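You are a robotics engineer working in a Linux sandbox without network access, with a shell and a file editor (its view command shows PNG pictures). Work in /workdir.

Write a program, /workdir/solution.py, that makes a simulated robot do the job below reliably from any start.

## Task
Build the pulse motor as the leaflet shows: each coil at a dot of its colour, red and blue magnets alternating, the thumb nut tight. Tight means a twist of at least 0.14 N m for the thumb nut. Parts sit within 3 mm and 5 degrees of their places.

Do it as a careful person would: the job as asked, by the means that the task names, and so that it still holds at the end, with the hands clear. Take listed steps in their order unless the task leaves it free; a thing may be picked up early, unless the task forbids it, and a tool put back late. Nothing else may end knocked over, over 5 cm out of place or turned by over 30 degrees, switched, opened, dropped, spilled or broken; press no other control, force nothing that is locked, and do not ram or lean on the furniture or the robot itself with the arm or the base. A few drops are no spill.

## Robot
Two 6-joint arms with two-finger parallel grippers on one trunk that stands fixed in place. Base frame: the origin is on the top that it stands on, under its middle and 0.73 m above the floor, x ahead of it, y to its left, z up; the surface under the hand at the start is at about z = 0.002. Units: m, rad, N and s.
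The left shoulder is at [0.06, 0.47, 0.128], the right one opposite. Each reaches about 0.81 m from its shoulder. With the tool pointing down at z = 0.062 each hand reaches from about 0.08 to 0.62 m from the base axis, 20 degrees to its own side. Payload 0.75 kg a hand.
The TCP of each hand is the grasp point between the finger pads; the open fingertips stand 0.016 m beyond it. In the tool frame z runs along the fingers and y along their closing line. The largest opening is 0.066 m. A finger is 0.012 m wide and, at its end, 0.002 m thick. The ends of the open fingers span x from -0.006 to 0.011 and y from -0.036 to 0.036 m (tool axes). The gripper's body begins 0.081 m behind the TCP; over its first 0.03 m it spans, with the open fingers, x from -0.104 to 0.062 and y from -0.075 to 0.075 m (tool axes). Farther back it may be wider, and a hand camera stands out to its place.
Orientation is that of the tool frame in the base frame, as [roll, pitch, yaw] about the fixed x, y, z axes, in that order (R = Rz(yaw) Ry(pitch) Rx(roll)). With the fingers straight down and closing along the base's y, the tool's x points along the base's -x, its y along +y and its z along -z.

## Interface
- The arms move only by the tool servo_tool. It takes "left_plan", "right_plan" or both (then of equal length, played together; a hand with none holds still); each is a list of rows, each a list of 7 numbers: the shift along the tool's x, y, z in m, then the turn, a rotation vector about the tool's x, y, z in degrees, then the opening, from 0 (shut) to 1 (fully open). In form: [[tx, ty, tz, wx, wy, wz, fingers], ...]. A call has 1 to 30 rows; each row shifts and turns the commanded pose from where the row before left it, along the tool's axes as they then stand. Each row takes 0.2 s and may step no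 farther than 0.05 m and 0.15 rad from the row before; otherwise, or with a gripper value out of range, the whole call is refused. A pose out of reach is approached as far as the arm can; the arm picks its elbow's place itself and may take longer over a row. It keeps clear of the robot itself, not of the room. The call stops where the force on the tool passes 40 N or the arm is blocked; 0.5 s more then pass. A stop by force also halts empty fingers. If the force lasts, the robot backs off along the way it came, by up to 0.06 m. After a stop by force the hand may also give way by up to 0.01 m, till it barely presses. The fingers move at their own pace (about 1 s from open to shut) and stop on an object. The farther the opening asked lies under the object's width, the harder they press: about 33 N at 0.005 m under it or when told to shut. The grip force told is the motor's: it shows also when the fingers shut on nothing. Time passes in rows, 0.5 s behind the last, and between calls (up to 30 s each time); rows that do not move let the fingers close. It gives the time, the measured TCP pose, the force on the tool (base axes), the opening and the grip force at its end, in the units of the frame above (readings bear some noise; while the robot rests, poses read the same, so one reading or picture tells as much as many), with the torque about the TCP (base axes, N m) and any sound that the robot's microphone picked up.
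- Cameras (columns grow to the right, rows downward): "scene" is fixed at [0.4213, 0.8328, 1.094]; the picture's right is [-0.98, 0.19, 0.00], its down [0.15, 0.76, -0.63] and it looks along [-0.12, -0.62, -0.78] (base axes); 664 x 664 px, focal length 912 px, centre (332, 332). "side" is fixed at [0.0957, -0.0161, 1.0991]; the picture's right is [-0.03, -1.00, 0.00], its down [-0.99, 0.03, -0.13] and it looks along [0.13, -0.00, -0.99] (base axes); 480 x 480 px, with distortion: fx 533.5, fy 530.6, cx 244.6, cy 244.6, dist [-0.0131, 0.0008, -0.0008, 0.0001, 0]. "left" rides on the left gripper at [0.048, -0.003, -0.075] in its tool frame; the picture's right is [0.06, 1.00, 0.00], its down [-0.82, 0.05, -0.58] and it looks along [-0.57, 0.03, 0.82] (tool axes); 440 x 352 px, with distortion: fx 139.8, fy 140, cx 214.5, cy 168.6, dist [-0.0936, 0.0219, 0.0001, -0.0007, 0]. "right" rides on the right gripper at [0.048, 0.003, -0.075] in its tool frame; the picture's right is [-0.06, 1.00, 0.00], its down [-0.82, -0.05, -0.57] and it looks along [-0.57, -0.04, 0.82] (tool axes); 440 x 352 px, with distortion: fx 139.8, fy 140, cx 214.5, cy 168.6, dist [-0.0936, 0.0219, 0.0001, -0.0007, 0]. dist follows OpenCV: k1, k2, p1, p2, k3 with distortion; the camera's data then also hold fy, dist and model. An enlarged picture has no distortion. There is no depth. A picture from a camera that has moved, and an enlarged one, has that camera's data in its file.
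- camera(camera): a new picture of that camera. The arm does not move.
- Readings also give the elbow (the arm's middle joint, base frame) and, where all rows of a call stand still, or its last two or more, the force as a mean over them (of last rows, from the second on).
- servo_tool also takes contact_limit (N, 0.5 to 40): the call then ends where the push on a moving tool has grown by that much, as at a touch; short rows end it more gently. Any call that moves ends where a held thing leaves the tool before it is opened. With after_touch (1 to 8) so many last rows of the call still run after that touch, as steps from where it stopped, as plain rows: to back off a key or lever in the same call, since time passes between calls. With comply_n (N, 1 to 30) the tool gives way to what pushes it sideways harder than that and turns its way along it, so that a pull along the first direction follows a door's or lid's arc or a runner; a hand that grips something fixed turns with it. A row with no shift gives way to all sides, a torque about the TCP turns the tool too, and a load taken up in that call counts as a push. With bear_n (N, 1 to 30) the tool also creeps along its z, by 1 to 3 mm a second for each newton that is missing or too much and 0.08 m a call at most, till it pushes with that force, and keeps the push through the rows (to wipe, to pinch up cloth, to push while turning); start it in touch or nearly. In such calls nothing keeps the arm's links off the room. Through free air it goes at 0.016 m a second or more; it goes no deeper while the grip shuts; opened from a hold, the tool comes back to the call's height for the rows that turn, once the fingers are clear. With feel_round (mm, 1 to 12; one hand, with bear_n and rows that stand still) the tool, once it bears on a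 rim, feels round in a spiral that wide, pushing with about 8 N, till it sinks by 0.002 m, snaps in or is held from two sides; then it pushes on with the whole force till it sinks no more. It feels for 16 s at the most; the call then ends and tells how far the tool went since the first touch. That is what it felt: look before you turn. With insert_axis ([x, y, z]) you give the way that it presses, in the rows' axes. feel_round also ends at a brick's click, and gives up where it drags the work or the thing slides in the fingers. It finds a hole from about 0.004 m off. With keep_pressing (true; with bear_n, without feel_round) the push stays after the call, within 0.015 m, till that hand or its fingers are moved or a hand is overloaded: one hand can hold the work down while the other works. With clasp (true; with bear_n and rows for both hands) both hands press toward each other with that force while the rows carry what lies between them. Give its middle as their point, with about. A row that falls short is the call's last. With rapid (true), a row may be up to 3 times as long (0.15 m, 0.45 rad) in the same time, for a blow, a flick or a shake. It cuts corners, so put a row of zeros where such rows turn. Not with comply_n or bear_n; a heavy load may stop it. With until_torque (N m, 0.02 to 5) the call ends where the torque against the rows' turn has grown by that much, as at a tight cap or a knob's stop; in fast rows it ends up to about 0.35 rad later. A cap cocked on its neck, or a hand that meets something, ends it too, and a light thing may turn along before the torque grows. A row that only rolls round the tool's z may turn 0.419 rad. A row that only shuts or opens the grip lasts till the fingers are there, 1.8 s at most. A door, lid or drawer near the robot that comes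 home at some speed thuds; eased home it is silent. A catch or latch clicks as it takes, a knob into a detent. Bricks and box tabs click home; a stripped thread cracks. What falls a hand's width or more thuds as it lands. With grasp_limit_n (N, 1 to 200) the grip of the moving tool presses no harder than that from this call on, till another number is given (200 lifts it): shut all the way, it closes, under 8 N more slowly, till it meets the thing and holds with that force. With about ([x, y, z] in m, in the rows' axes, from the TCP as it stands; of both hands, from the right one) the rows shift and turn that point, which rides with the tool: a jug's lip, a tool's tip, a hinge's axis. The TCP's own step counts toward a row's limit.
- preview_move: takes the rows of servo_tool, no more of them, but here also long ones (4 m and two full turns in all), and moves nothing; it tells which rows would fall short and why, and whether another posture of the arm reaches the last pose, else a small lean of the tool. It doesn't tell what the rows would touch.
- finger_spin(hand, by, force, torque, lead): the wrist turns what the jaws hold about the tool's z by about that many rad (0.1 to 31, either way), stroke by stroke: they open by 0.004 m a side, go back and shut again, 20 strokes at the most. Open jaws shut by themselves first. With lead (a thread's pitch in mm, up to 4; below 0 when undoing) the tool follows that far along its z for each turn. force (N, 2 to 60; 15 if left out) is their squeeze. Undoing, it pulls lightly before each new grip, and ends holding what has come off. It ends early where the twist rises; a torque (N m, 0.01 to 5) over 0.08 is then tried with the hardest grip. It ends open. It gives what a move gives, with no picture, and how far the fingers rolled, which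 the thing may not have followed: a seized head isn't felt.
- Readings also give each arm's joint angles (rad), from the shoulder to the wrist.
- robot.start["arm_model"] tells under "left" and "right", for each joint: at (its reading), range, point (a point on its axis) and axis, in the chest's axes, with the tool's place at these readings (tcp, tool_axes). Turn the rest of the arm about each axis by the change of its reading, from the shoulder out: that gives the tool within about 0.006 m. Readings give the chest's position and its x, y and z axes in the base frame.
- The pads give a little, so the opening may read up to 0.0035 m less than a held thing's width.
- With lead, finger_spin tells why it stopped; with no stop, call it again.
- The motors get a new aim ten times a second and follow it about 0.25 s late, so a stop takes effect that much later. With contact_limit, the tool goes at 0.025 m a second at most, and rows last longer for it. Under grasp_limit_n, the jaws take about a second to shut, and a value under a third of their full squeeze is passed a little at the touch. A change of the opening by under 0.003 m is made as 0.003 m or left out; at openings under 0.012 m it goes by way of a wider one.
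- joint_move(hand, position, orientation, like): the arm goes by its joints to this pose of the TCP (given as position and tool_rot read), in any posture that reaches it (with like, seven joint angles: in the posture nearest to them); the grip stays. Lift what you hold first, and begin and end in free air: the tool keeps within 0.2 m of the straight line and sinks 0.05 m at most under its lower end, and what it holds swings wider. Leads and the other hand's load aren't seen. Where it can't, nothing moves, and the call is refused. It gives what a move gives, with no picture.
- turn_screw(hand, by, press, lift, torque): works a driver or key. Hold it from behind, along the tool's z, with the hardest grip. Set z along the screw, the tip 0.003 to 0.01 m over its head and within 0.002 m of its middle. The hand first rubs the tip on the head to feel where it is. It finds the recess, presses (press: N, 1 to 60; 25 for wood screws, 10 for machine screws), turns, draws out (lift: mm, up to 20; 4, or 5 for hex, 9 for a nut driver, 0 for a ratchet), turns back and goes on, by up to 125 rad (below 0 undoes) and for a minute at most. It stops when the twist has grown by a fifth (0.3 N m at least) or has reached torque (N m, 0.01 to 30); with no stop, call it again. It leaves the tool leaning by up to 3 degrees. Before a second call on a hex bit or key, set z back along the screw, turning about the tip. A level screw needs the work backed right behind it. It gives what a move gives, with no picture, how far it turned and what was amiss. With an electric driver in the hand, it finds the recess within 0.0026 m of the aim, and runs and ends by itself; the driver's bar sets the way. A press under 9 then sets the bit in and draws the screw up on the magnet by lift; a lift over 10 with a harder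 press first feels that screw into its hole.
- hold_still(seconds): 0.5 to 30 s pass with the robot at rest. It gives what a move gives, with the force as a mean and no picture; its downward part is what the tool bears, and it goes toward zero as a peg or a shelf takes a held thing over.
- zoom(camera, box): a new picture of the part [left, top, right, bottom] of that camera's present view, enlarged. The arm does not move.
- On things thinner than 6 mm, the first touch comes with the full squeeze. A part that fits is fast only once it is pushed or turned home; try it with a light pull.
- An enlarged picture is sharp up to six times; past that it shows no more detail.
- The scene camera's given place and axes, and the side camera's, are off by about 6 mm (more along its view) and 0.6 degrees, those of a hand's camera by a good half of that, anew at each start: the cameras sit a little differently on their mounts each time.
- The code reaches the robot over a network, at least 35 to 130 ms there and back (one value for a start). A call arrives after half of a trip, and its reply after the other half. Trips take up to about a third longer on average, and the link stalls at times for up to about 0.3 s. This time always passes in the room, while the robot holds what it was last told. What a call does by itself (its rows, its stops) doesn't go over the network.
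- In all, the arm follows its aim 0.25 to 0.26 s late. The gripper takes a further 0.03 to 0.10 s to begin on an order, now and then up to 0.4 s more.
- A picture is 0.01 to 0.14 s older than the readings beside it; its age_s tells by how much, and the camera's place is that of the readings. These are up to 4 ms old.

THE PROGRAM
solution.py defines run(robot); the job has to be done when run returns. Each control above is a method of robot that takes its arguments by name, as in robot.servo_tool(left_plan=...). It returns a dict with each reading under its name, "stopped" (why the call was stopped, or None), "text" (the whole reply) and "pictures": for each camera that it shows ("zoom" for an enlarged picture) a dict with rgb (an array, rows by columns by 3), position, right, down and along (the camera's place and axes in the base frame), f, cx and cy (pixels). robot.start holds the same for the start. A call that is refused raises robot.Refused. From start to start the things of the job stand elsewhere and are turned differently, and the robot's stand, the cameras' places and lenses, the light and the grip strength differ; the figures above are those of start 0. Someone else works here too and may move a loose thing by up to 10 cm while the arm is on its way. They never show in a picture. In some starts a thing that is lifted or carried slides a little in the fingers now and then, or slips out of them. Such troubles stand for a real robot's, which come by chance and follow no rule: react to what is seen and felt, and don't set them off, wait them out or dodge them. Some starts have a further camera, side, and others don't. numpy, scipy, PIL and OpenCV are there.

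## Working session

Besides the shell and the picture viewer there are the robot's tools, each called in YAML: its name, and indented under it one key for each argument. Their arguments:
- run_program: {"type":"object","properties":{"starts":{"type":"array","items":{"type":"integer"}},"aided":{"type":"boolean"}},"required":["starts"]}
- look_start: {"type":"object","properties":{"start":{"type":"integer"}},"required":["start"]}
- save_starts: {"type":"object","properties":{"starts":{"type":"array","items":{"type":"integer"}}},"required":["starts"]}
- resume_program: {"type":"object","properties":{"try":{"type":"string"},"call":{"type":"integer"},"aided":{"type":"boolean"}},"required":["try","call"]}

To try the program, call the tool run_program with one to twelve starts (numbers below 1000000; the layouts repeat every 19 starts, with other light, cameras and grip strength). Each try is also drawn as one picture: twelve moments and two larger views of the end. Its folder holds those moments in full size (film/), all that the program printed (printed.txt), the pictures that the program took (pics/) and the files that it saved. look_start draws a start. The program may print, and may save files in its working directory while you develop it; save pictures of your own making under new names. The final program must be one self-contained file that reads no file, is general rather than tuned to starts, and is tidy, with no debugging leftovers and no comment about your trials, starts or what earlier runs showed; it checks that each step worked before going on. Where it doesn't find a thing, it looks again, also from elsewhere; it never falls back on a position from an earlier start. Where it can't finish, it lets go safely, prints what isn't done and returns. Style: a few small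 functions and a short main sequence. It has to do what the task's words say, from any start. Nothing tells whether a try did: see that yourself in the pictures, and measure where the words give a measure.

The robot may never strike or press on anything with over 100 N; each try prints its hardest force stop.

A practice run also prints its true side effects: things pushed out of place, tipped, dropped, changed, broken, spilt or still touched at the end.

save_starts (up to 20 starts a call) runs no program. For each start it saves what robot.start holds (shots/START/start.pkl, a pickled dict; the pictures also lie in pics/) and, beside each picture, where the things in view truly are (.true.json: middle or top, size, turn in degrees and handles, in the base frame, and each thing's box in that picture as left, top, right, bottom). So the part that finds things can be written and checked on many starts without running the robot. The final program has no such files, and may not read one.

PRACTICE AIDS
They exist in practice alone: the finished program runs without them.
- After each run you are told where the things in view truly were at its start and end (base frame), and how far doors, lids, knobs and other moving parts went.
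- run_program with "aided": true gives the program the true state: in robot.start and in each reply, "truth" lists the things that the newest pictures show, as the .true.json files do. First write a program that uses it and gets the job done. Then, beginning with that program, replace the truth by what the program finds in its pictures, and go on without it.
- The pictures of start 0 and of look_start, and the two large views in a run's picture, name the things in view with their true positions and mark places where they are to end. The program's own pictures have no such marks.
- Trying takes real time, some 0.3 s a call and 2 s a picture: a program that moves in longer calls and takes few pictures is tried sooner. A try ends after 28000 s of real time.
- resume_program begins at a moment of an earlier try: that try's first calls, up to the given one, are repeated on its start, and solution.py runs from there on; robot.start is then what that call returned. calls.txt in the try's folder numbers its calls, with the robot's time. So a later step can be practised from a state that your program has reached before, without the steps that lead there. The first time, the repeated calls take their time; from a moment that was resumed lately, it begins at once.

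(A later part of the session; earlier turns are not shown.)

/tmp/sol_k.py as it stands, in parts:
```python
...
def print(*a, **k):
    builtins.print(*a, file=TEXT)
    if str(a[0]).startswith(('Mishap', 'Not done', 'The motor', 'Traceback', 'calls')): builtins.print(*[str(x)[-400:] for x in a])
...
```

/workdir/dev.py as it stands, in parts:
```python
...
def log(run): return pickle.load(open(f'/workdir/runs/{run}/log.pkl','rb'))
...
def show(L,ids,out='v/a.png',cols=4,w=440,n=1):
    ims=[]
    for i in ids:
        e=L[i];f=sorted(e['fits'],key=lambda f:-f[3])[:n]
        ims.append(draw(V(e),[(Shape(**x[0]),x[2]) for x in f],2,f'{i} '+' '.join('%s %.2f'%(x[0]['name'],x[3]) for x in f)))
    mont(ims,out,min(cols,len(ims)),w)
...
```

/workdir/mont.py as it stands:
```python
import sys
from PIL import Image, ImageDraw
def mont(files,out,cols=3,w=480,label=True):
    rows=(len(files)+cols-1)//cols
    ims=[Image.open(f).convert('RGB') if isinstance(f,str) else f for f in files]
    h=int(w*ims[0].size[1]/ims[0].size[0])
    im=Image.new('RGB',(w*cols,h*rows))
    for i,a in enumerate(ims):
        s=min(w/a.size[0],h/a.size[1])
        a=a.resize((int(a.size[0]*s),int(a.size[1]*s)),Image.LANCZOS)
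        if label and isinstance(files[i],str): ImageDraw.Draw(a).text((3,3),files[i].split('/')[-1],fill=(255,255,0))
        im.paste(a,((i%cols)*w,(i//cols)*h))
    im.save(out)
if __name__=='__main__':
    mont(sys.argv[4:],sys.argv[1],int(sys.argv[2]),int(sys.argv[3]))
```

run_program:
  starts: [86,87,88,89,90,91,92,93,94,95,96,97]

```text
start 86: the program ran to its end; ended at 880 s after 543 calls; force stops 0; side effects: none; picture: runs/033_start86/film.png
truly, at the start (base frame, m): stator base middle [0.354, 0.008, 0.047], turned -91.0 degrees; yellow stator coil middle [0.21, 0.138, 0.013], turned -25.0 degrees; green stator coil middle [0.335, 0.215, 0.013], turned -40.0 degrees; white stator coil middle [0.392, 0.134, 0.013], turned -61.0 degrees; yellow stator coil middle [0.397, 0.215, 0.013], turned 3.0 degrees; green stator coil middle [0.252, 0.212, 0.013], turned 124.0 degrees; white stator coil middle [0.205, 0.027, 0.013], turned -101.0 degrees; brass spacer middle [0.468, 0.021, 0.015], turned 165.0 degrees; magnet rotor middle [0.372, -0.195, 0.016], turned 169.0 degrees; red magnet plug middle [0.229, -0.258, 0.014], turned 159.0 degrees; blue magnet plug middle [0.105, -0.278, 0.012], turned -53.0 degrees; red magnet plug middle [0.3, -0.305, 0.014], turned 0.0 degrees; blue magnet plug middle [0.238, -0.149, 0.014], turned -166.0 degrees; thrust collar middle [0.412, 0.263, 0.007], turned -102.0 degrees; thumb nut middle [0.489, 0.223, 0.011], turned -104.0 degrees; leaflet middle [0.619, 0.01, 0.133], turned -90.0 degrees
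truly, at the end (base frame, m): stator base middle [0.354, 0.008, 0.047], turned -91.0 degrees; yellow stator coil middle [0.361, -0.04, 0.029], turned -16.0 degrees; green stator coil middle [0.32, 0.033, 0.029], turned -161.0 degrees; white stator coil middle [0.404, 0.031, 0.029], turned -3.0 degrees; yellow stator coil middle [0.362, 0.056, 0.029], turned 21.0 degrees; green stator coil middle [0.402, -0.017, 0.029], turned -176.0 degrees; white stator coil middle [0.32, -0.016, 0.029], turned -54.0 degrees; brass spacer middle [0.361, 0.008, 0.031], turned 152.0 degrees; magnet rotor middle [0.362, 0.008, 0.058], turned 129.0 degrees; red magnet plug middle [0.398, 0.039, 0.059], turned 86.0 degrees; blue magnet plug middle [0.391, -0.029, 0.059], turned 54.0 degrees; red magnet plug middle [0.325, -0.022, 0.059], turned 30.0 degrees; blue magnet plug middle [0.332, 0.046, 0.059], turned -143.0 degrees; thrust collar middle [0.361, 0.008, 0.077], turned 8.0 degrees; thumb nut middle [0.361, 0.008, 0.091], turned -24.0 degrees; voltmeter middle [0.303, 0.448, 0.014], turned -86.0 degrees
The motor is built.
calls 543 pics 155 sim t 879.6 real 2155 in calls 1737

start 87: the program ran to its end; ended at 919 s after 573 calls; force stops 0; side effects: none; picture: runs/033_start87/film.png
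truly, at the start (base frame, m): stator base middle [0.321, -0.126, 0.047], turned -3.0 degrees; yellow stator coil middle [0.182, 0.056, 0.013], turned -64.0 degrees; green stator coil middle [0.252, 0.183, 0.013], turned 61.0 degrees; white stator coil middle [0.388, 0.035, 0.013], turned -88.0 degrees; yellow stator coil middle [0.433, 0.114, 0.013], turned 92.0 degrees; green stator coil middle [0.116, 0.024, 0.011], turned 97.0 degrees; white stator coil middle [0.249, 0.101, 0.013], turned 19.0 degrees; brass spacer middle [0.399, 0.181, 0.015], turned 4.0 degrees; magnet rotor middle [0.279, -0.408, 0.016], turned 148.0 degrees; red magnet plug middle [0.115, -0.243, 0.012], turned -49.0 degrees; blue magnet plug middle [0.223, -0.242, 0.014], turned 89.0 degrees; red magnet plug middle [0.125, -0.068, 0.012], turned 109.0 degrees; blue magnet plug middle [0.075, -0.176, 0.012], turned -66.0 degrees; thrust collar middle [0.203, 0.284, 0.007], turned 123.0 degrees; thumb nut middle [0.346, 0.205, 0.011], turned 75.0 degrees; leaflet middle [0.579, -0.059, 0.133], turned -90.0 degrees
truly, at the end (base frame, m): stator base middle [0.32, -0.123, 0.047], turned -5.0 degrees; yellow stator coil middle [0.368, -0.12, 0.029], turned -109.0 degrees; green stator coil middle [0.293, -0.155, 0.029], turned 61.0 degrees; white stator coil middle [0.34, -0.159, 0.029], turned -82.0 degrees; yellow stator coil middle [0.273, -0.112, 0.029], turned 56.0 degrees; green stator coil middle [0.348, -0.076, 0.029], turned 132.0 degrees; white stator coil middle [0.301, -0.072, 0.029], turned -93.0 degrees; brass spacer middle [0.321, -0.116, 0.031], turned 9.0 degrees; magnet rotor middle [0.32, -0.116, 0.058], turned 175.0 degrees; red magnet plug middle [0.317, -0.164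, 0.059], turned -124.0 degrees; blue magnet plug middle [0.272, -0.112, 0.059], turned 106.0 degrees; red magnet plug middle [0.324, -0.068, 0.059], turned 85.0 degrees; blue magnet plug middle [0.368, -0.119, 0.059], turned -102.0 degrees; thrust collar middle [0.321, -0.116, 0.077], turned -101.0 degrees; thumb nut middle [0.32, -0.116, 0.091], turned -166.0 degrees; fuse cartridge middle [0.37, 0.398, 0.018], turned -90.0 degrees
Mishap: the fingers do not get down beside the green coil.
Mishap: the green coil slid in the fingers.
The motor is built.
calls 573 pics 168 sim t 918.9 real 2277 in calls 1831

start 88: the program ran to its end; ended at 877 s after 546 calls; force stops 0; side effects: none; picture: runs/033_start88/film.png
truly, at the start (base frame, m): stator base middle [0.333, 0.003, 0.047], turned -89.0 degrees; yellow stator coil middle [0.154, 0.133, 0.011], turned 10.0 degrees; green stator coil middle [0.242, 0.185, 0.013], turned -13.0 degrees; white stator coil middle [0.449, 0.136, 0.013], turned 6.0 degrees; yellow stator coil middle [0.308, 0.237, 0.013], turned 46.0 degrees; green stator coil middle [0.174, 0.221, 0.011], turned -35.0 degrees; white stator coil middle [0.365, 0.167, 0.013], turned 108.0 degrees; brass spacer middle [0.183, 0.291, 0.013], turned 135.0 degrees; magnet rotor middle [0.402, -0.203, 0.016], turned -64.0 degrees; red magnet plug middle [0.468, 0.034, 0.014], turned 31.0 degrees; blue magnet plug middle [0.248, -0.311, 0.014], turned 1.0 degrees; red magnet plug middle [0.201, -0.332, 0.013], turned -17.0 degrees; blue magnet plug middle [0.228, -0.257, 0.014], turned 167.0 degrees; thrust collar middle [0.238, 0.284, 0.007], turned -180.0 degrees; thumb nut middle [0.452, 0.345, 0.011], turned -70.0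 degrees; terminal nut middle [0.335, 0.38, 0.011], turned -90.0 degrees
truly, at the end (base frame, m): stator base middle [0.332, 0.003, 0.047], turned -89.0 degrees; yellow stator coil middle [0.341, -0.045, 0.029], turned 51.0 degrees; green stator coil middle [0.298, 0.026, 0.029], turned -133.0 degrees; white stator coil middle [0.299, -0.022, 0.029], turned 34.0 degrees; yellow stator coil middle [0.34, 0.05, 0.029], turned -85.0 degrees; green stator coil middle [0.382, -0.021, 0.029], turned -106.0 degrees; white stator coil middle [0.381, 0.027, 0.029], turned 158.0 degrees; brass spacer middle [0.34, 0.003, 0.031], turned -144.0 degrees; magnet rotor middle [0.34, 0.003, 0.058], turned -142.0 degrees; red magnet plug middle [0.371, -0.035, 0.059], turned 29.0 degrees; blue magnet plug middle [0.303, -0.027, 0.059], turned 32.0 degrees; red magnet plug middle [0.31, 0.041, 0.059], turned -99.0 degrees; blue magnet plug middle [0.378, 0.033, 0.059], turned 116.0 degrees; thrust collar middle [0.34, 0.003, 0.077], turned -103.0 degrees; thumb nut middle [0.34, 0.003, 0.091], turned -43.0 degrees; voltmeter middle [0.303, 0.448, 0.014], turned -86.0 degrees
The motor is built.
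calls 546 pics 159 sim t 877.3 real 2112 in calls 1736

start 89: the program ran to its end; ended at 933 s after 558 calls; force stops 0; side effects: none; picture: runs/033_start89/film.png
truly, at the start (base frame, m): stator base middle [0.316, -0.034, 0.047], turned -86.0 degrees; yellow stator coil middle [0.215, 0.109, 0.013], turned -103.0 degrees; green stator coil middle [0.335, 0.212, 0.013], turned -48.0 degrees; white stator coil middle [0.481, -0.001, 0.013], turned -95.0 degrees; yellow stator coil middle [0.463, 0.109, 0.013], turned 69.0 degrees; green stator coil middle [0.243, 0.257, 0.013], turned 72.0 degrees; white stator coil middle [0.293, 0.146, 0.013], turned 121.0 degrees; brass spacer middle [0.229, 0.164, 0.015], turned -106.0 degrees; magnet rotor middle [0.406, -0.237, 0.016], turned 47.0 degrees; red magnet plug middle [0.199, -0.161, 0.013], turned -67.0 degrees; blue magnet plug middle [0.157, 0.092, 0.012], turned -25.0 degrees; red magnet plug middle [0.448, -0.055, 0.014], turned -124.0 degrees; blue magnet plug middle [0.153, -0.012, 0.012], turned 39.0 degrees; thrust collar middle [0.059, 0.1, 0.005], turned 44.0 degrees; thumb nut middle [0.483, 0.31, 0.011], turned 164.0 degrees; terminal nut middle [0.335, 0.38, 0.011], turned -90.0 degrees
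truly, at the end (base frame, m): stator base middle [0.317, -0.034, 0.047], turned -86.0 degrees; yellow stator coil middle [0.327, -0.081, 0.029], turned -120.0 degrees; green stator coil middle [0.281, -0.013, 0.029], turned -64.0 degrees; white stator coil middle [0.284, -0.06, 0.029], turned -101.0 degrees; yellow stator coil middle [0.32, 0.014, 0.029], turned 122.0 degrees; green stator coil middle [0.367, -0.054, 0.029], turned -115.0 degrees; white stator coil middle [0.364, -0.006, 0.029], turned -156.0 degrees; brass spacer middle [0.324, -0.033, 0.031], turned -102.0 degrees; magnet rotor middle [0.324, -0.033, 0.058], turned 65.0 degrees; red magnet plug middle [0.344, 0.01, 0.059], turned -146.0 degrees; blue magnet plug middle [0.367, -0.054, 0.059], turned 8.0 degrees; red magnet plug middle [0.302, -0.076, 0.059], turned -110.0 degrees; blue magnet plug middle [0.28, -0.012, 0.059], turned 25.0 degrees; thrust collar middle [0.324, -0.033, 0.077], turned 19.0 degrees; thumb nut middle [0.324, -0.033, 0.091], turned -103.0 degrees; voltmeter middle [0.303, 0.448, 0.014], turned -86.0 degrees
Mishap: the fingers do not get down beside the yellow coil.
Mishap: the left arm stopped: stopped in row 6 (left hand): the held thing left the tool; the commanded pose is now the measured one.
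The motor is built.
calls 558 pics 164 sim t 932.5 real 2208 in calls 1839

start 90: the program ran to its end; ended at 4076 s after 2124 calls; force stops 0; side effects: none; picture: runs/033_start90/film.png
truly, at the start (base frame, m): stator base middle [0.297, -0.04, 0.047], turned -90.0 degrees; yellow stator coil middle [0.136, 0.103, 0.011], turned 122.0 degrees; green stator coil middle [0.193, 0.166, 0.013], turned 159.0 degrees; white stator coil middle [0.342, 0.086, 0.013], turned 6.0 degrees; yellow stator coil middle [0.404, 0.104, 0.013], turned 52.0 degrees; green stator coil middle [0.179, 0.226, 0.013], turned -83.0 degrees; white stator coil middle [0.262, 0.083, 0.013], turned 153.0 degrees; brass spacer middle [0.142, 0.02, 0.013], turned 164.0 degrees; magnet rotor middle [0.367, -0.263, 0.016], turned 21.0 degrees; red magnet plug middle [0.326, 0.154, 0.014], turned 28.0 degrees; blue magnet plug middle [0.235, -0.174, 0.014], turned 148.0 degrees; red magnet plug middle [0.197, -0.389, 0.014], turned 170.0 degrees; blue magnet plug middle [0.198, -0.248, 0.014], turned 48.0 degrees; thrust collar middle [0.11, 0.163, 0.005], turned -140.0 degrees; thumb nut middle [0.388, 0.266, 0.011], turned -179.0 degrees; terminal nut middle [0.285, 0.33, 0.011], turned -90.0 degrees
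truly, at the end (base frame, m): stator base middle [0.202, -0.065, 0.047], turned -89.0 degrees; yellow stator coil middle [0.21, -0.112, 0.029], turned 103.0 degrees; green stator coil middle [0.167, -0.042, 0.029], turned -151.0 degrees; white stator coil middle [0.168, -0.089, 0.029], turned -23.0 degrees; yellow stator coil middle [0.208, -0.017, 0.029], turned 32.0 degrees; green stator coil middle [0.251, -0.088, 0.029], turned 128.0 degrees; white stator coil middle [0.25, -0.04, 0.029], turned 175.0 degrees; brass spacer middle [0.209, -0.065, 0.031], turned 155.0 degrees; magnet rotor middle [0.209, -0.064, 0.058], turned 48.0 degrees; red magnet plug middle [0.242, -0.029, 0.059], turned 104.0 degrees; blue magnet plug middle [0.173, -0.032, 0.059], turned 178.0 degrees; red magnet plug middle [0.177, -0.099, 0.059], turned -95.0 degrees; blue magnet plug middle [0.244, -0.097, 0.059], turned 54.0 degrees; thrust collar middle [0.209, -0.064, 0.077], turned 7.0 degrees; thumb nut middle [0.388, 0.266, 0.011], turned -179.0 degrees; fuse cartridge middle [0.37, 0.398, 0.018], turned -90.0 degrees
Mishap: the views of the base do not agree.
Mishap: no yellow coil is to be seen where a hand can get at it.
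Mishap: no yellow coil is to be seen where a hand can get at it.
Mishap: no thumb nut is to be seen where a hand can get at it.
Mishap: no thumb nut is to be seen where a hand can get at it.
Mishap: no thumb nut is to be seen where a hand can get at it.
Mishap: no thumb nut is to be seen where a hand can get at it.
Mishap: no thumb nut is to be seen where a hand can get at it.
Mishap: no thumb nut is to be seen where a hand can get at it.
Mishap: no thumb nut is to be seen where a hand can get at it.
Mishap: no thumb nut is to be seen where a hand can get at it.
Not done: thumb nut.
calls 2124 pics 967 sim t 4075.7 real 6440 in calls 5137

start 91: the program ran to its end; ended at 830 s after 534 calls; force stops 0; side effects: none; picture: runs/033_start91/film.png
truly, at the start (base frame, m): stator base middle [0.288, 0.004, 0.047], turned -87.0 degrees; yellow stator coil middle [0.112, 0.064, 0.011], turned -78.0 degrees; green stator coil middle [0.351, 0.169, 0.013], turned -19.0 degrees; white stator coil middle [0.421, -0.004, 0.013], turned -43.0 degrees; yellow stator coil middle [0.424, 0.112, 0.013], turned -88.0 degrees; green stator coil middle [0.27, 0.203, 0.013], turned -162.0 degrees; white stator coil middle [0.253, 0.142, 0.013], turned 157.0 degrees; brass spacer middle [0.139, -0.108, 0.013], turned -41.0 degrees; magnet rotor middle [0.314, -0.244, 0.016], turned 0.0 degrees; red magnet plug middle [0.205, -0.335, 0.014], turned -59.0 degrees; blue magnet plug middle [0.23, -0.123, 0.014], turned 25.0 degrees; red magnet plug middle [0.099, -0.248, 0.012], turned 55.0 degrees; blue magnet plug middle [0.32, -0.376, 0.014], turned -104.0 degrees; thrust collar middle [0.336, 0.234, 0.007], turned 98.0 degrees; thumb nut middle [0.362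, 0.29, 0.011], turned 11.0 degrees; fuse cartridge middle [0.37, 0.448, 0.018], turned -90.0 degrees
truly, at the end (base frame, m): stator base middle [0.216, -0.012, 0.047], turned -87.0 degrees; yellow stator coil middle [0.225, -0.059, 0.029], turned -76.0 degrees; green stator coil middle [0.265, -0.033, 0.029], turned 13.0 degrees; white stator coil middle [0.183, -0.037, 0.029], turned 9.0 degrees; yellow stator coil middle [0.221, 0.037, 0.029], turned 133.0 degrees; green stator coil middle [0.181, 0.01, 0.029], turned -130.0 degrees; white stator coil middle [0.263, 0.015, 0.029], turned 180.0 degrees; brass spacer middle [0.223, -0.011, 0.031], turned -47.0 degrees; magnet rotor middle [0.223, -0.011, 0.058], turned 31.0 degrees; red magnet plug middle [0.182, -0.036, 0.059], turned -75.0 degrees; blue magnet plug middle [0.248, -0.052, 0.059], turned 38.0 degrees; red magnet plug middle [0.264, 0.014, 0.059], turned 45.0 degrees; blue magnet plug middle [0.198, 0.031, 0.059], turned -43.0 degrees; thrust collar middle [0.223, -0.011, 0.077], turned 68.0 degrees; thumb nut middle [0.223, -0.011, 0.091], turned 129.0 degrees; fuse cartridge middle [0.37, 0.448, 0.018], turned -90.0 degrees
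Mishap: the views of the base do not agree.
The motor is built.
calls 534 pics 161 sim t 830.0 real 2105 in calls 1747

start 92: the program ran to its end; ended at 1144 s after 681 calls; force stops 0; side effects: none; picture: runs/033_start92/film.png
truly, at the start (base frame, m): stator base middle [0.369, -0.024, 0.047], turned -93.0 degrees; yellow stator coil middle [0.232, 0.134, 0.013], turned -4.0 degrees; green stator coil middle [0.271, 0.229, 0.013], turned 156.0 degrees; white stator coil middle [0.465, 0.138, 0.013], turned -76.0 degrees; yellow stator coil middle [0.364, 0.281, 0.013], turned -141.0 degrees; green stator coil middle [0.156, 0.163, 0.011], turned 158.0 degrees; white stator coil middle [0.334, 0.182, 0.013], turned 154.0 degrees; brass spacer middle [0.141, 0.04, 0.013], turned -169.0 degrees; magnet rotor middle [0.406, -0.242, 0.016], turned -2.0 degrees; red magnet plug middle [0.246, -0.073, 0.014], turned 66.0 degrees; blue magnet plug middle [0.177, -0.037, 0.012], turned 133.0 degrees; red magnet plug middle [0.303, -0.163, 0.014], turned 179.0 degrees; blue magnet plug middle [0.255, -0.196, 0.014], turned 54.0 degrees; thrust collar middle [0.577, 0.251, 0.005], turned 152.0 degrees; thumb nut middle [0.455, 0.201, 0.011], turned 151.0 degrees; terminal nut middle [0.335, 0.38, 0.011], turned -90.0 degrees
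truly, at the end (base frame, m): stator base middle [0.369, -0.024, 0.047], turned -93.0 degrees; yellow stator coil middle [0.375, -0.072, 0.029], turned -38.0 degrees; green stator coil middle [0.417, -0.051, 0.029], turned -76.0 degrees; white stator coil middle [0.334, -0.047, 0.029], turned 136.0 degrees; yellow stator coil middle [0.379, 0.023, 0.029], turned 67.0 degrees; green stator coil middle [0.337, 0.002, 0.029], turned -137.0 degrees; white stator coil middle [0.419, -0.002, 0.029], turned 60.0 degrees; brass spacer middle [0.377, -0.025, 0.031], turned 97.0 degrees; magnet rotor middle [0.376, -0.025, 0.058], turned -57.0 degrees; red magnet plug middle [0.402, -0.065, 0.059], turned 48.0 degrees; blue magnet plug middle [0.416, 0.001, 0.059], turned 76.0 degrees; red magnet plug middle [0.351, 0.015, 0.059], turned -174.0 degrees; blue magnet plug middle [0.336, -0.051, 0.059], turned 56.0 degrees; thrust collar middle [0.377, -0.024, 0.077], turned -144.0 degrees; thumb nut middle [0.377, -0.024, 0.091], turned 83.0 degrees; bleed resistor middle [0.363, 0.448, 0.013], turned -95.0 degrees
Mishap: the green coil is not in the hand.
Mishap: the green coil does not show in the hand.
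Mishap: the left arm stopped: stopped in row 3 (left hand): the held thing left the tool; the commanded pose is now the measured one.
Mishap: the left arm stopped: stopped in row 5 (left hand): the held thing left the tool; the commanded pose is now the measured one.
Mishap: the left arm stopped: stopped in row 18 (left hand): the held thing left the tool; the commanded pose is now the measured one.
Mishap: the thumb nut does not show in the hand.
Mishap: the thumb nut lies askew in the fingers.
The motor is built.
calls 681 pics 195 sim t 1144.0 real 2658 in calls 2185

start 93: the program ran to its end; ended at 893 s after 544 calls; force stops 0; side effects: none; picture: runs/033_start93/film.png
truly, at the start (base frame, m): stator base middle [0.34, -0.056, 0.047], turned 0.0 degrees; yellow stator coil middle [0.174, 0.058, 0.011], turned -140.0 degrees; green stator coil middle [0.319, 0.216, 0.013], turned 147.0 degrees; white stator coil middle [0.298, 0.078, 0.013], turned 47.0 degrees; yellow stator coil middle [0.37, 0.124, 0.013], turned 40.0 degrees; green stator coil middle [0.3, 0.149, 0.013], turned 176.0 degrees; white stator coil middle [0.205, 0.174, 0.013], turned 166.0 degrees; brass spacer middle [0.418, 0.067, 0.015], turned -72.0 degrees; magnet rotor middle [0.359, -0.245, 0.016], turned 152.0 degrees; red magnet plug middle [0.123, -0.034, 0.012], turned 146.0 degrees; blue magnet plug middle [0.23, -0.076, 0.014], turned -34.0 degrees; red magnet plug middle [0.174, -0.052, 0.012], turned -87.0 degrees; blue magnet plug middle [0.153, -0.229, 0.012], turned 132.0 degrees; thrust collar middle [0.373, 0.19, 0.007], turned 134.0 degrees; thumb nut middle [0.346, 0.329, 0.01], turned 80.0 degrees; terminal nut middle [0.335, 0.38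, 0.011], turned -90.0 degrees
truly, at the end (base frame, m): stator base middle [0.339, -0.056, 0.047], turned 0.0 degrees; yellow stator coil middle [0.387, -0.048, 0.029], turned -180.0 degrees; green stator coil middle [0.315, -0.09, 0.029], turned -142.0 degrees; white stator coil middle [0.315, -0.007, 0.029], turned -72.0 degrees; yellow stator coil middle [0.291, -0.048, 0.029], turned 91.0 degrees; green stator coil middle [0.363, -0.007, 0.029], turned -54.0 degrees; white stator coil middle [0.363, -0.09, 0.029], turned -143.0 degrees; brass spacer middle [0.339, -0.049, 0.031], turned -62.0 degrees; magnet rotor middle [0.339, -0.049, 0.058], turned 178.0 degrees; red magnet plug middle [0.336, -0.097, 0.059], turned 125.0 degrees; blue magnet plug middle [0.291, -0.046, 0.059], turned -37.0 degrees; red magnet plug middle [0.34, -0.001, 0.059], turned -109.0 degrees; blue magnet plug middle [0.386, -0.051, 0.059], turned 109.0 degrees; thrust collar middle [0.339, -0.048, 0.077], turned 103.0 degrees; thumb nut middle [0.339, -0.048, 0.091], turned 172.0 degrees; voltmeter middle [0.303, 0.448, 0.014], turned -86.0 degrees
Mishap: the green coil does not slide on.
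The motor is built.
calls 544 pics 166 sim t 893.3 real 2270 in calls 1871

start 94: the program ran to its end; ended at 865 s after 543 calls; force stops 0; side effects: none; picture: runs/033_start94/film.png
truly, at the start (base frame, m): stator base middle [0.344, 0.004, 0.047], turned 178.0 degrees; yellow stator coil middle [0.131, 0.107, 0.011], turned -88.0 degrees; green stator coil middle [0.24, 0.18, 0.013], turned -139.0 degrees; white stator coil middle [0.396, 0.144, 0.013], turned 9.0 degrees; yellow stator coil middle [0.361, 0.225, 0.013], turned -68.0 degrees; green stator coil middle [0.097, 0.19, 0.011], turned -3.0 degrees; white stator coil middle [0.304, 0.157, 0.013], turned -112.0 degrees; brass spacer middle [0.174, 0.053, 0.013], turned -5.0 degrees; magnet rotor middle [0.3, -0.216, 0.016], turned -62.0 degrees; red magnet plug middle [0.218, 0.072, 0.014], turned 30.0 degrees; blue magnet plug middle [0.312, -0.337, 0.014], turned 35.0 degrees; red magnet plug middle [0.185, -0.183, 0.012], turned 15.0 degrees; blue magnet plug middle [0.199, -0.045, 0.013], turned 33.0 degrees; thrust collar middle [0.477, -0.05, 0.007], turned -111.0 degrees; thumb nut middle [0.466, 0.184, 0.011], turned -56.0 degrees; leaflet middle [0.615, 0.004, 0.133], turned -89.0 degrees
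truly, at the end (base frame, m): stator base middle [0.344, 0.004, 0.047], turned 178.0 degrees; yellow stator coil middle [0.296, -0.001, 0.029], turned -120.0 degrees; green stator coil middle [0.369, 0.037, 0.029], turned -80.0 degrees; white stator coil middle [0.366, -0.045, 0.029], turned -133.0 degrees; yellow stator coil middle [0.392, -0.005, 0.029], turned -20.0 degrees; green stator coil middle [0.318, -0.044, 0.029], turned 77.0 degrees; white stator coil middle [0.322, 0.039, 0.029], turned 116.0 degrees; brass spacer middle [0.344, -0.003, 0.031], turned 142.0 degrees; magnet rotor middle [0.344, -0.003, 0.058], turned -143.0 degrees; red magnet plug middle [0.373, -0.041, 0.059], turned 17.0 degrees; blue magnet plug middle [0.306, -0.032, 0.059], turned -18.0 degrees; red magnet plug middle [0.316, 0.036, 0.059], turned -49.0 degrees; blue magnet plug middle [0.383, 0.026, 0.059], turned 31.0 degrees; thrust collar middle [0.344, -0.003, 0.077], turned -94.0 degrees; thumb nut middle [0.344, -0.003, 0.091], turned 136.0 degrees; bleed resistor middle [0.363, 0.448, 0.013], turned -95.0 degrees
The motor is built.
calls 543 pics 158 sim t 865.1 real 2081 in calls 1726

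start 95: the program ran to its end; ended at 909 s after 544 calls; force stops 0; side effects: none; picture: runs/033_start95/film.png
truly, at the start (base frame, m): stator base middle [0.347, -0.007, 0.047], turned -91.0 degrees; yellow stator coil middle [0.215, 0.14, 0.013], turned -104.0 degrees; green stator coil middle [0.42, 0.232, 0.013], turned -43.0 degrees; white stator coil middle [0.411, 0.169, 0.013], turned 103.0 degrees; yellow stator coil middle [0.482, 0.143, 0.013], turned -179.0 degrees; green stator coil middle [0.149, 0.142, 0.011], turned 130.0 degrees; white stator coil middle [0.299, 0.173, 0.013], turned 121.0 degrees; brass spacer middle [0.19, 0.086, 0.013], turned -140.0 degrees; magnet rotor middle [0.392, -0.325, 0.016], turned -177.0 degrees; red magnet plug middle [0.163, -0.167, 0.012], turned -126.0 degrees; blue magnet plug middle [0.437, -0.118, 0.014], turned -173.0 degrees; red magnet plug middle [0.224, -0.082, 0.014], turned -14.0 degrees; blue magnet plug middle [0.165, -0.306, 0.012], turned -143.0 degrees; thrust collar middle [0.194, 0.322, 0.005], turned 96.0 degrees; thumb nut middle [0.386, 0.296, 0.011], turned -42.0 degrees; leaflet middle [0.62, 0.007, 0.133], turned -90.0 degrees
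truly, at the end (base frame, m): stator base middle [0.348, -0.007, 0.047], turned -92.0 degrees; yellow stator coil middle [0.354, -0.056, 0.029], turned 55.0 degrees; green stator coil middle [0.314, 0.018, 0.029], turned 175.0 degrees; white stator coil middle [0.397, 0.015, 0.029], turned 81.0 degrees; yellow stator coil middle [0.357, 0.041, 0.029], turned -92.0 degrees; green stator coil middle [0.396, -0.032, 0.029], turned -152.0 degrees; white stator coil middle [0.313, -0.031, 0.029], turned 158.0 degrees; brass spacer middle [0.355, -0.007, 0.031], turned 104.0 degrees; magnet rotor middle [0.355, -0.007, 0.058], turned 126.0 degrees; red magnet plug middle [0.327, 0.031, 0.059], turned -163.0 degrees; blue magnet plug middle [0.394, 0.021, 0.059], turned -176.0 degrees; red magnet plug middle [0.383, -0.046, 0.059], turned -28.0 degrees; blue magnet plug middle [0.316, -0.035, 0.059], turned 112.0 degrees; thrust collar middle [0.355, -0.007, 0.077], turned -129.0 degrees; thumb nut middle [0.355, -0.007, 0.091], turned 81.0 degrees; bleed resistor middle [0.363, 0.448, 0.013], turned -95.0 degrees
Mishap: the white coil is not where it was.
The motor is built.
calls 544 pics 164 sim t 909.1 real 2297 in calls 1899

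start 96: the program ran to its end; ended at 862 s after 521 calls; force stops 0; side effects: none; picture: runs/033_start96/film.png
truly, at the start (base frame, m): stator base middle [0.372, -0.061, 0.047], turned 178.0 degrees; yellow stator coil middle [0.214, 0.046, 0.013], turned 81.0 degrees; green stator coil middle [0.309, 0.25, 0.013], turned -124.0 degrees; white stator coil middle [0.411, 0.099, 0.013], turned -142.0 degrees; yellow stator coil middle [0.386, 0.224, 0.013], turned 117.0 degrees; green stator coil middle [0.245, 0.206, 0.013], turned 95.0 degrees; white stator coil middle [0.293, 0.114, 0.013], turned -103.0 degrees; brass spacer middle [0.132, 0.222, 0.013], turned -69.0 degrees; magnet rotor middle [0.251, -0.296, 0.016], turned 22.0 degrees; red magnet plug middle [0.116, -0.007, 0.012], turned 79.0 degrees; blue magnet plug middle [0.029, -0.141, 0.012], turned -56.0 degrees; red magnet plug middle [0.242, -0.126, 0.014], turned -134.0 degrees; blue magnet plug middle [0.152, -0.088, 0.013], turned 26.0 degrees; thrust collar middle [0.17, 0.292, 0.007], turned 74.0 degrees; thumb nut middle [0.407, 0.316, 0.011], turned 148.0 degrees; terminal nut middle [0.35, 0.38, 0.011], turned -90.0 degrees
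truly, at the end (base frame, m): stator base middle [0.37, -0.056, 0.047], turned 173.0 degrees; yellow stator coil middle [0.321, -0.058, 0.029], turned 34.0 degrees; green stator coil middle [0.398, -0.025, 0.029], turned -130.0 degrees; white stator coil middle [0.35, -0.02, 0.029], turned -138.0 degrees; yellow stator coil middle [0.416, -0.07, 0.029], turned 20.0 degrees; green stator coil middle [0.34, -0.102, 0.029], turned 124.0 degrees; white stator coil middle [0.388, -0.108, 0.029], turned -80.0 degrees; brass spacer middle [0.369, -0.064, 0.031], turned -5.0 degrees; magnet rotor middle [0.369, -0.064, 0.058], turned 23.0 degrees; red magnet plug middle [0.325, -0.083, 0.059], turned 74.0 degrees; blue magnet plug middle [0.35, -0.02, 0.059], turned -94.0 degrees; red magnet plug middle [0.413, -0.045, 0.059], turned -151.0 degrees; blue magnet plug middle [0.388, -0.108, 0.059], turned -22.0 degrees; thrust collar middle [0.369, -0.063, 0.077], turned -163.0 degrees; thumb nut middle [0.369, -0.064, 0.091], turned -118.0 degrees; fuse cartridge middle [0.37, 0.448, 0.018], turned -90.0 degrees
Mishap: the green coil is not where it was.
The motor is built.
calls 521 pics 163 sim t 862.4 real 2152 in calls 1765

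start 97: the program ran to its end; ended at 859 s after 524 calls; force stops 0; side effects: none; picture: runs/033_start97/film.png
truly, at the start (base frame, m): stator base middle [0.336, -0.076, 0.047], turned -84.0 degrees; yellow stator coil middle [0.137, -0.038, 0.011], turned -48.0 degrees; green stator coil middle [0.35, 0.162, 0.013], turned -172.0 degrees; white stator coil middle [0.476, 0.093, 0.013], turned -53.0 degrees; yellow stator coil middle [0.489, 0.173, 0.013], turned -180.0 degrees; green stator coil middle [0.205, 0.127, 0.013], turned -24.0 degrees; white stator coil middle [0.36, 0.082, 0.013], turned -50.0 degrees; brass spacer middle [0.27, 0.07, 0.015], turned 75.0 degrees; magnet rotor middle [0.342, -0.287, 0.016], turned -79.0 degrees; red magnet plug middle [0.465, -0.048, 0.014], turned -165.0 degrees; blue magnet plug middle [0.15, -0.282, 0.012], turned 170.0 degrees; red magnet plug middle [0.187, 0.025, 0.012], turned -135.0 degrees; blue magnet plug middle [0.157, -0.106, 0.012], turned 90.0 degrees; thrust collar middle [0.226, 0.195, 0.007], turned -61.0 degrees; thumb nut middle [0.383, 0.221, 0.011], turned 33.0 degrees; terminal nut middle [0.335, 0.33, 0.011], turned -90.0 degrees
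truly, at the end (base frame, m): stator base middle [0.337, -0.075, 0.047], turned -84.0 degrees; yellow stator coil middle [0.35, -0.122, 0.029], turned -72.0 degrees; green stator coil middle [0.3, -0.055, 0.029], turned -137.0 degrees; white stator coil middle [0.306, -0.103, 0.029], turned -77.0 degrees; yellow stator coil middle [0.339, -0.027, 0.029], turned 87.0 degrees; green stator coil middle [0.388, -0.094, 0.029], turned 53.0 degrees; white stator coil middle [0.383, -0.046, 0.029], turned 78.0 degrees; brass spacer middle [0.345, -0.075, 0.031], turned 73.0 degrees; magnet rotor middle [0.344, -0.075, 0.058], turned -69.0 degrees; red magnet plug middle [0.299, -0.092, 0.059], turned -153.0 degrees; blue magnet plug middle [0.361, -0.12, 0.059], turned 153.0 degrees; red magnet plug middle [0.389, -0.058, 0.059], turned -162.0 degrees; blue magnet plug middle [0.327, -0.031, 0.059], turned 73.0 degrees; thrust collar middle [0.344, -0.075, 0.077], turned -80.0 degrees; thumb nut middle [0.344, -0.075, 0.091], turned 160.0 degrees; bleed resistor middle [0.363, 0.398, 0.013], turned -95.0 degrees
The motor is built.
calls 524 pics 162 sim t 858.8 real 2152 in calls 1750
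```

```bash
cd /workdir; ls runs/033_start90/*.pkl; grep -v '^   \[pic\|^   sink' runs/033_start90/log.txt | grep -n 'cost\|Mishap\|STATE\|found thumb\|found yellow\|FOUND\|misfit' | cut -c1-170 | head -90; cat dev.py | head -40
```

```text
runs/033_start90/log.pkl
runs/033_start90/s0.pkl
runs/033_start90/s1.pkl
runs/033_start90/s10.pkl
runs/033_start90/s11.pkl
runs/033_start90/s12.pkl
runs/033_start90/s13.pkl
runs/033_start90/s2.pkl
runs/033_start90/s3.pkl
runs/033_start90/s4.pkl
runs/033_start90/s5.pkl
runs/033_start90/s6.pkl
runs/033_start90/s7.pkl
runs/033_start90/s8.pkl
runs/033_start90/s9.pkl
runs/033_start90/t1272.pkl
runs/033_start90/t1397.pkl
runs/033_start90/t1510.pkl
runs/033_start90/t1632.pkl
runs/033_start90/t1756.pkl
runs/033_start90/t1881.pkl
runs/033_start90/t1997.pkl
runs/033_start90/t21.pkl
runs/033_start90/t2120.pkl
runs/033_start90/t741.pkl
runs/033_start90/t896.pkl
1:Mishap: the views of the base do not agree.
3:STATE t21 21 35.1
4:misfit 0.8109543618840751
9:  found yellow coil [139.72 106.34  10.7 ] q 0.94 tilt 0 low -0.3 room 103.7 True True
15:FOUND leaflet [476.76 -37.18   4.65] [ 0. -2. -0.]
16:FOUND leaflet [476.44 617.98  -2.66] [0. 1. 0.]
17:FOUND base [210.47 -61.98   2.29] [  1.  -1. -89.]
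18:STATE s0 142 275.8
19:spacer cost 1.2 right lean 0 None call 142
28:STATE s1 165 308.4
30:  found yellow coil [135.48 106.43  10.15] q 0.93 tilt 0 low -0.8 room 105.4 True True
40:yellow coil cost 1.8 right lean 11 None call 329
49:STATE s2 352 687.5
50:green coil cost 2.2 left lean 11 None call 352
59:STATE s3 373 725.0
69:white coil cost 1.0 left lean 0 None call 555
78:STATE s4 575 1117.3
87:Mishap: no yellow coil is to be seen where a hand can get at it.
89:STATE t741 741 1459.3
99:Mishap: no yellow coil is to be seen where a hand can get at it.
101:STATE t896 896 1793.8
103:  found yellow coil [406.92 106.63  15.58] q 0.85 tilt 0 low 4.6 room 48.0 True True
106:yellow coil cost 1.0 left lean 0 None call 941
115:STATE s5 960 1905.5
116:green coil cost 1.1 left lean 0 None call 960
125:STATE s6 980 1934.4
126:white coil cost 3.1 right lean 23 None call 980
135:STATE s7 1004 1970.8
136:rotor cost 0.8 right lean 0 None call 1004
145:STATE s8 1025 1999.1
146:red magnet cost 1.5 left lean 0 None call 1025
155:STATE s9 1045 2027.4
156:red magnet cost 3.0 right lean 23 None call 1045
165:STATE s10 1068 2060.2
166:blue magnet cost 1.4 right lean 0 None call 1068
175:STATE s11 1090 2086.3
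176:blue magnet cost 1.4 right lean 0 None call 1090
185:STATE s12 1111 2112.0
186:collar cost 2.1 left lean 0 None call 1111
195:STATE s13 1132 2146.1
197:Mishap: no thumb nut is to be seen where a hand can get at it.
199:STATE t1272 1272 2432.8
201:Mishap: no thumb nut is to be seen where a hand can get at it.
203:STATE t1397 1397 2692.2
205:Mishap: no thumb nut is to be seen where a hand can get at it.
207:STATE t1510 1510 2916.1
209:Mishap: no thumb nut is to be seen where a hand can get at it.
211:STATE t1632 1632 3145.2
213:Mishap: no thumb nut is to be seen where a hand can get at it.
215:STATE t1756 1756 3361.4
217:Mishap: no thumb nut is to be seen where a hand can get at it.
219:STATE t1881 1881 3615.5
221:Mishap: no thumb nut is to be seen where a hand can get at it.
223:STATE t1997 1997 3842.5
225:Mishap: no thumb nut is to be seen where a hand can get at it.
227:STATE t2120 2120 4070.9
import pickle,sys,glob,io,itertools,time
for _f in sorted(glob.glob('/workdir/src/*.py')): exec(compile(open(_f).read(),_f,'exec'))
from PIL import Image,ImageDraw
from mont import mont
View.note=lambda v,s,g,T,q:setattr(v,'q',q)
np.set_printoptions(precision=2,suppress=True,linewidth=200)
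def V(e):
    rgb=np.array(Image.open(io.BytesIO(e['png'])));v=View(dict(e,rgb=rgb),e['camera'],e['screens']);v.rgb=rgb;return v
def log(run): return pickle.load(open(f'/workdir/runs/{run}/log.pkl','rb'))
def draw(v,items,k=2,text=''):
    rgb=v.rgb.copy();rgb[cv2.morphologyEx(v.open,cv2.MORPH_GRADIENT,np.ones((2,2)))>0]=(0,255,0)
    im=Image.fromarray(rgb).resize((v.rgb.shape[1]*k,v.rgb.shape[0]*k),Image.BICUBIC);d=ImageDraw.Draw(im)
    for (sh,T),col in zip(items,itertools.cycle([(255,0,255),(0,255,255),(255,255,0),(0,255,0)])):
        for u in (outline(v,sh,T)[1]+.5)*k-.5: d.ellipse([u[0]-1,u[1]-1,u[0]+1,u[1]+1],fill=col)
    d.text((8,8),text,fill=(255,0,0),font_size=14*k);return im
def show(L,ids,out='v/a.png',cols=4,w=440,n=1):
    ims=[]
    for i in ids:
        e=L[i];f=sorted(e['fits'],key=lambda f:-f[3])[:n]
        ims.append(draw(V(e),[(Shape(**x[0]),x[2]) for x in f],2,f'{i} '+' '.join('%s %.2f'%(x[0]['name'],x[3]) for x in f)))
    mont(ims,out,min(cols,len(ims)),w)
if __name__=='__main__': show(log(sys.argv[1]),[int(x) for x in sys.argv[2:]])
```

```bash
cd /workdir && sed -n 1,110p runs/033_start90/log.txt | cut -c1-150 | awk '/^   \[pic/{printf "%s", substr($0,3); next}{print "\n" $0}' | grep -v '^$' | cut -c1-900
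```

```text
 [pic 1 base q 0.84 c 1.00] [pic 2 base q 0.09 c 0.00] [pic 3 base q 0.03 c 0.25] [pic 4 base q 0.13 c 0.00] [pic 5 base q 0.07 c 0.12] [pic 6 base q 0.07 c 0.12] [pic 7 base q 0.07 c 0.00] [pic 8 base q 0.09 c 0.00]
Mishap: the views of the base do not agree.
   at call 20
STATE t21 21 35.1
 [pic 10 base q 0.84 c 1.00] [pic 11 base q 0.88 c 1.00] [pic 12 base q 0.89 c 0.83] [pic 13 base q 0.88 c 1.00] [pic 14 base q 0.87 c 1.00] [pic 15 base q 0.91 c 1.00] [pic 16 base q 0.87 c 1.00] [pic 17 base q 0.85 c 1.00] [pic 18 base q 0.87 c 0.75] [pic 19 base q 0.85 c 0.83] [pic 20 base q 0.84 c 0.57] [pic 21 base q 0.85 c 0.75] [pic 22 base q 0.93 c 0.71] [pic 23 base q 0.86 c 0.71] [pic 24 base q 0.83 c 0.62]
misfit 0.8109543618840751
 [pic 25 leaflet q 0.57 c 0.32] [pic 26 leaflet q 0.83 c 0.10] [pic 27 leaflet q 0.91 c 1.00] [pic 29 thumb nut q 0.53 c 0.27] [pic 30 collar q 0.43 c 0.23] [pic 31 collar q 0.56 c 0.43] [pic 32 collar q 0.54 c 0.21] [pic 33 collar q 0.29 c 0.43] [pic 34 red magnet q 0.50 c 0.29] [pic 35 red magnet q 0.46 c 0.43] [pic 36 blue magnet q 0.44 c 0.44] [pic 37 spacer q 0.37 c 0.33] [pic 38 spacer q 0.30 c 0.40] [pic 40 white coil q 0.33 c 0.46] [pic 42 blue magnet q 0.87 c 1.00]
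  found blue magnet [ 236.58 -171.48   12.32] q 0.87 tilt 0 low 0.8 room 33.7 True True
 [pic 44 spacer q 0.22 c 0.13] [pic 47 blue magnet q 0.90 c 1.00]
  found blue magnet [ 197.42 -246.74   12.18] q 0.90 tilt 0 low 0.7 room 74.8 True True
 [pic 49 rotor q 0.99 c 1.00]
  found rotor [ 366.31 -261.67   16.22] q 0.99 tilt 1 low 1.7 room 92.4 True True
 [pic 50 spacer q 0.34 c 0.60] [pic 52 white coil q 0.38 c 0.96] [pic 56 red magnet q 0.92 c 1.00]
  found red magnet [ 198.01 -386.36   12.76] q 0.92 tilt 0 low 1.3 room 56.4 True True
 [pic 59 yellow coil q 0.94 c 0.92]
  found yellow coil [139.72 106.34  10.7 ] q 0.94 tilt 0 low -0.3 room 103.7 True True
 [pic 60 collar q 1.00 c 1.00] [pic 61 collar q 0.41 c 1.00]
  found collar [112.27 166.46   2.81] q 1.00 tilt 0 low -1.9 room 49.1 True True
 [pic 62 red magnet q 0.48 c 0.22] [pic 63 spacer q 0.93 c 1.00]
  found spacer [144.22  24.06  10.87] q 0.93 tilt 0 low -1.9 room 29.6 True True
 [pic 65 green coil q 0.91 c 0.78]
  found green coil [195.02 169.28  12.42] q 0.91 tilt 0 low 1.4 room 66.8 True True
 [pic 66 white coil q 0.92 c 0.20] [pic 67 red magnet q 0.95 c 1.00]
  found red magnet [328.49 157.56  14.05] q 0.95 tilt 0 low 2.6 room 117.0 True True
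 [pic 73 green coil q 0.83 c 1.00]
  found green coil [178.04 229.06  10.29] q 0.83 tilt 0 low -0.7 room 45.1 True True
FOUND leaflet [476.76 -37.18   4.65] [ 0. -2. -0.]
FOUND leaflet [476.44 617.98  -2.66] [0. 1. 0.]
FOUND base [210.47 -61.98   2.29] [  1.  -1. -89.]
STATE s0 142 275.8
spacer cost 1.2 right lean 0 None call 142
 [pic 79 spacer q 0.94 c 1.00]
  seen [-1.04 -1.47  0.63  0.14 -0.73 -0.  ] [143.19  22.58  -1.26]
  at [ 1.09 -0.44  1.19]
 [pic 80 spacer q 1.00 c 1.00]
  load [-0.5  -0.11 -0.57  0.55 -0.27  0.01] 16.7
 [pic 81 base q 0.91 c 1.00]
  host [-0.28 -0.3   0.    0.14  0.15  0.08] [210.16 -61.72   2.29]
 [pic 82 base q 0.91 c 1.00]
  again [ 0.25  0.54 -0.13 -0.04  0.01 -0.18] [ 0.55 -0.24 -0.13]
 [pic 83 spacer q 1.00 c 1.00]
  load [ 0.04  0.   -0.07 -0.01  0.   -0.  ] 16.7
   sink [-0.27 -0.25 73.64] [-2.0, -3.2, 0.5]
   sink [ 0.47 -0.76 71.03] [-2.4, -3.6, 0.7]
   sink [ 0.73 -0.03 68.54] [-1.6, -5.2, -0.7]
   sink [ 0.5  -0.65 66.39] [-1.8, -5.0, -0.5]
 [pic 84 spacer q 0.85 c 0.79]
  placed [ 0.33  0.63  0.28  0.77 -0.82 -0.06] tilt 0.8
  sits [ 0.51 -0.87 -0.52]
STATE s1 165 308.4
 [pic 85 base q 0.92 c 1.00]
  host [ 0.2   0.47 -0.53  0.01  0.01 -0.15] [210.65 -61.91   1.77]
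 [pic 100 yellow coil q 0.31 c 0.15] [pic 101 yellow coil q 0.66 c 0.14] [pic 102 yellow coil q 0.36 c 0.19] [pic 107 yellow coil q 0.29 c 0.33] [pic 108 yellow coil q 0.39 c 0.48] [pic 113 yellow coil q 0.56 c 0.40] [pic 119 collar q 0.92 c 0.03] [pic 121 collar q 0.40 c 0.00] [pic 123 collar q 0.00 c 0.20] [pic 126 yellow coil q 0.93 c 0.95]
  found yellow coil [135.48 106.43  10.15] q 0.93 tilt 0 low -0.8 room 105.4 True True
 [pic 127 green coil q 0.93 c 0.91]
  found green coil [194.05 171.46  10.19] q 0.93 tilt 0 low -0.8 room 70.5 True True
 [pic 128 white coil q 0.88 c 0.79]
  found white coil [262.89  86.96  12.57] q 0.88 tilt 0 low 1.6 room 78.9 True True
 [pic 129 collar q 1.00 c 1.00]
  found collar [111.14 166.9    2.9 ] q 1.00 tilt 0 low -1.9 room 48.2 True True
```

```bash
cd /workdir && python3 - <<'E'
from dev import *
L=log('033_start90')
print(len(L))
show(L,[20,26,58,64,66,68,69,70,71,128],cols=5,w=400)
E
```

```text
967
```

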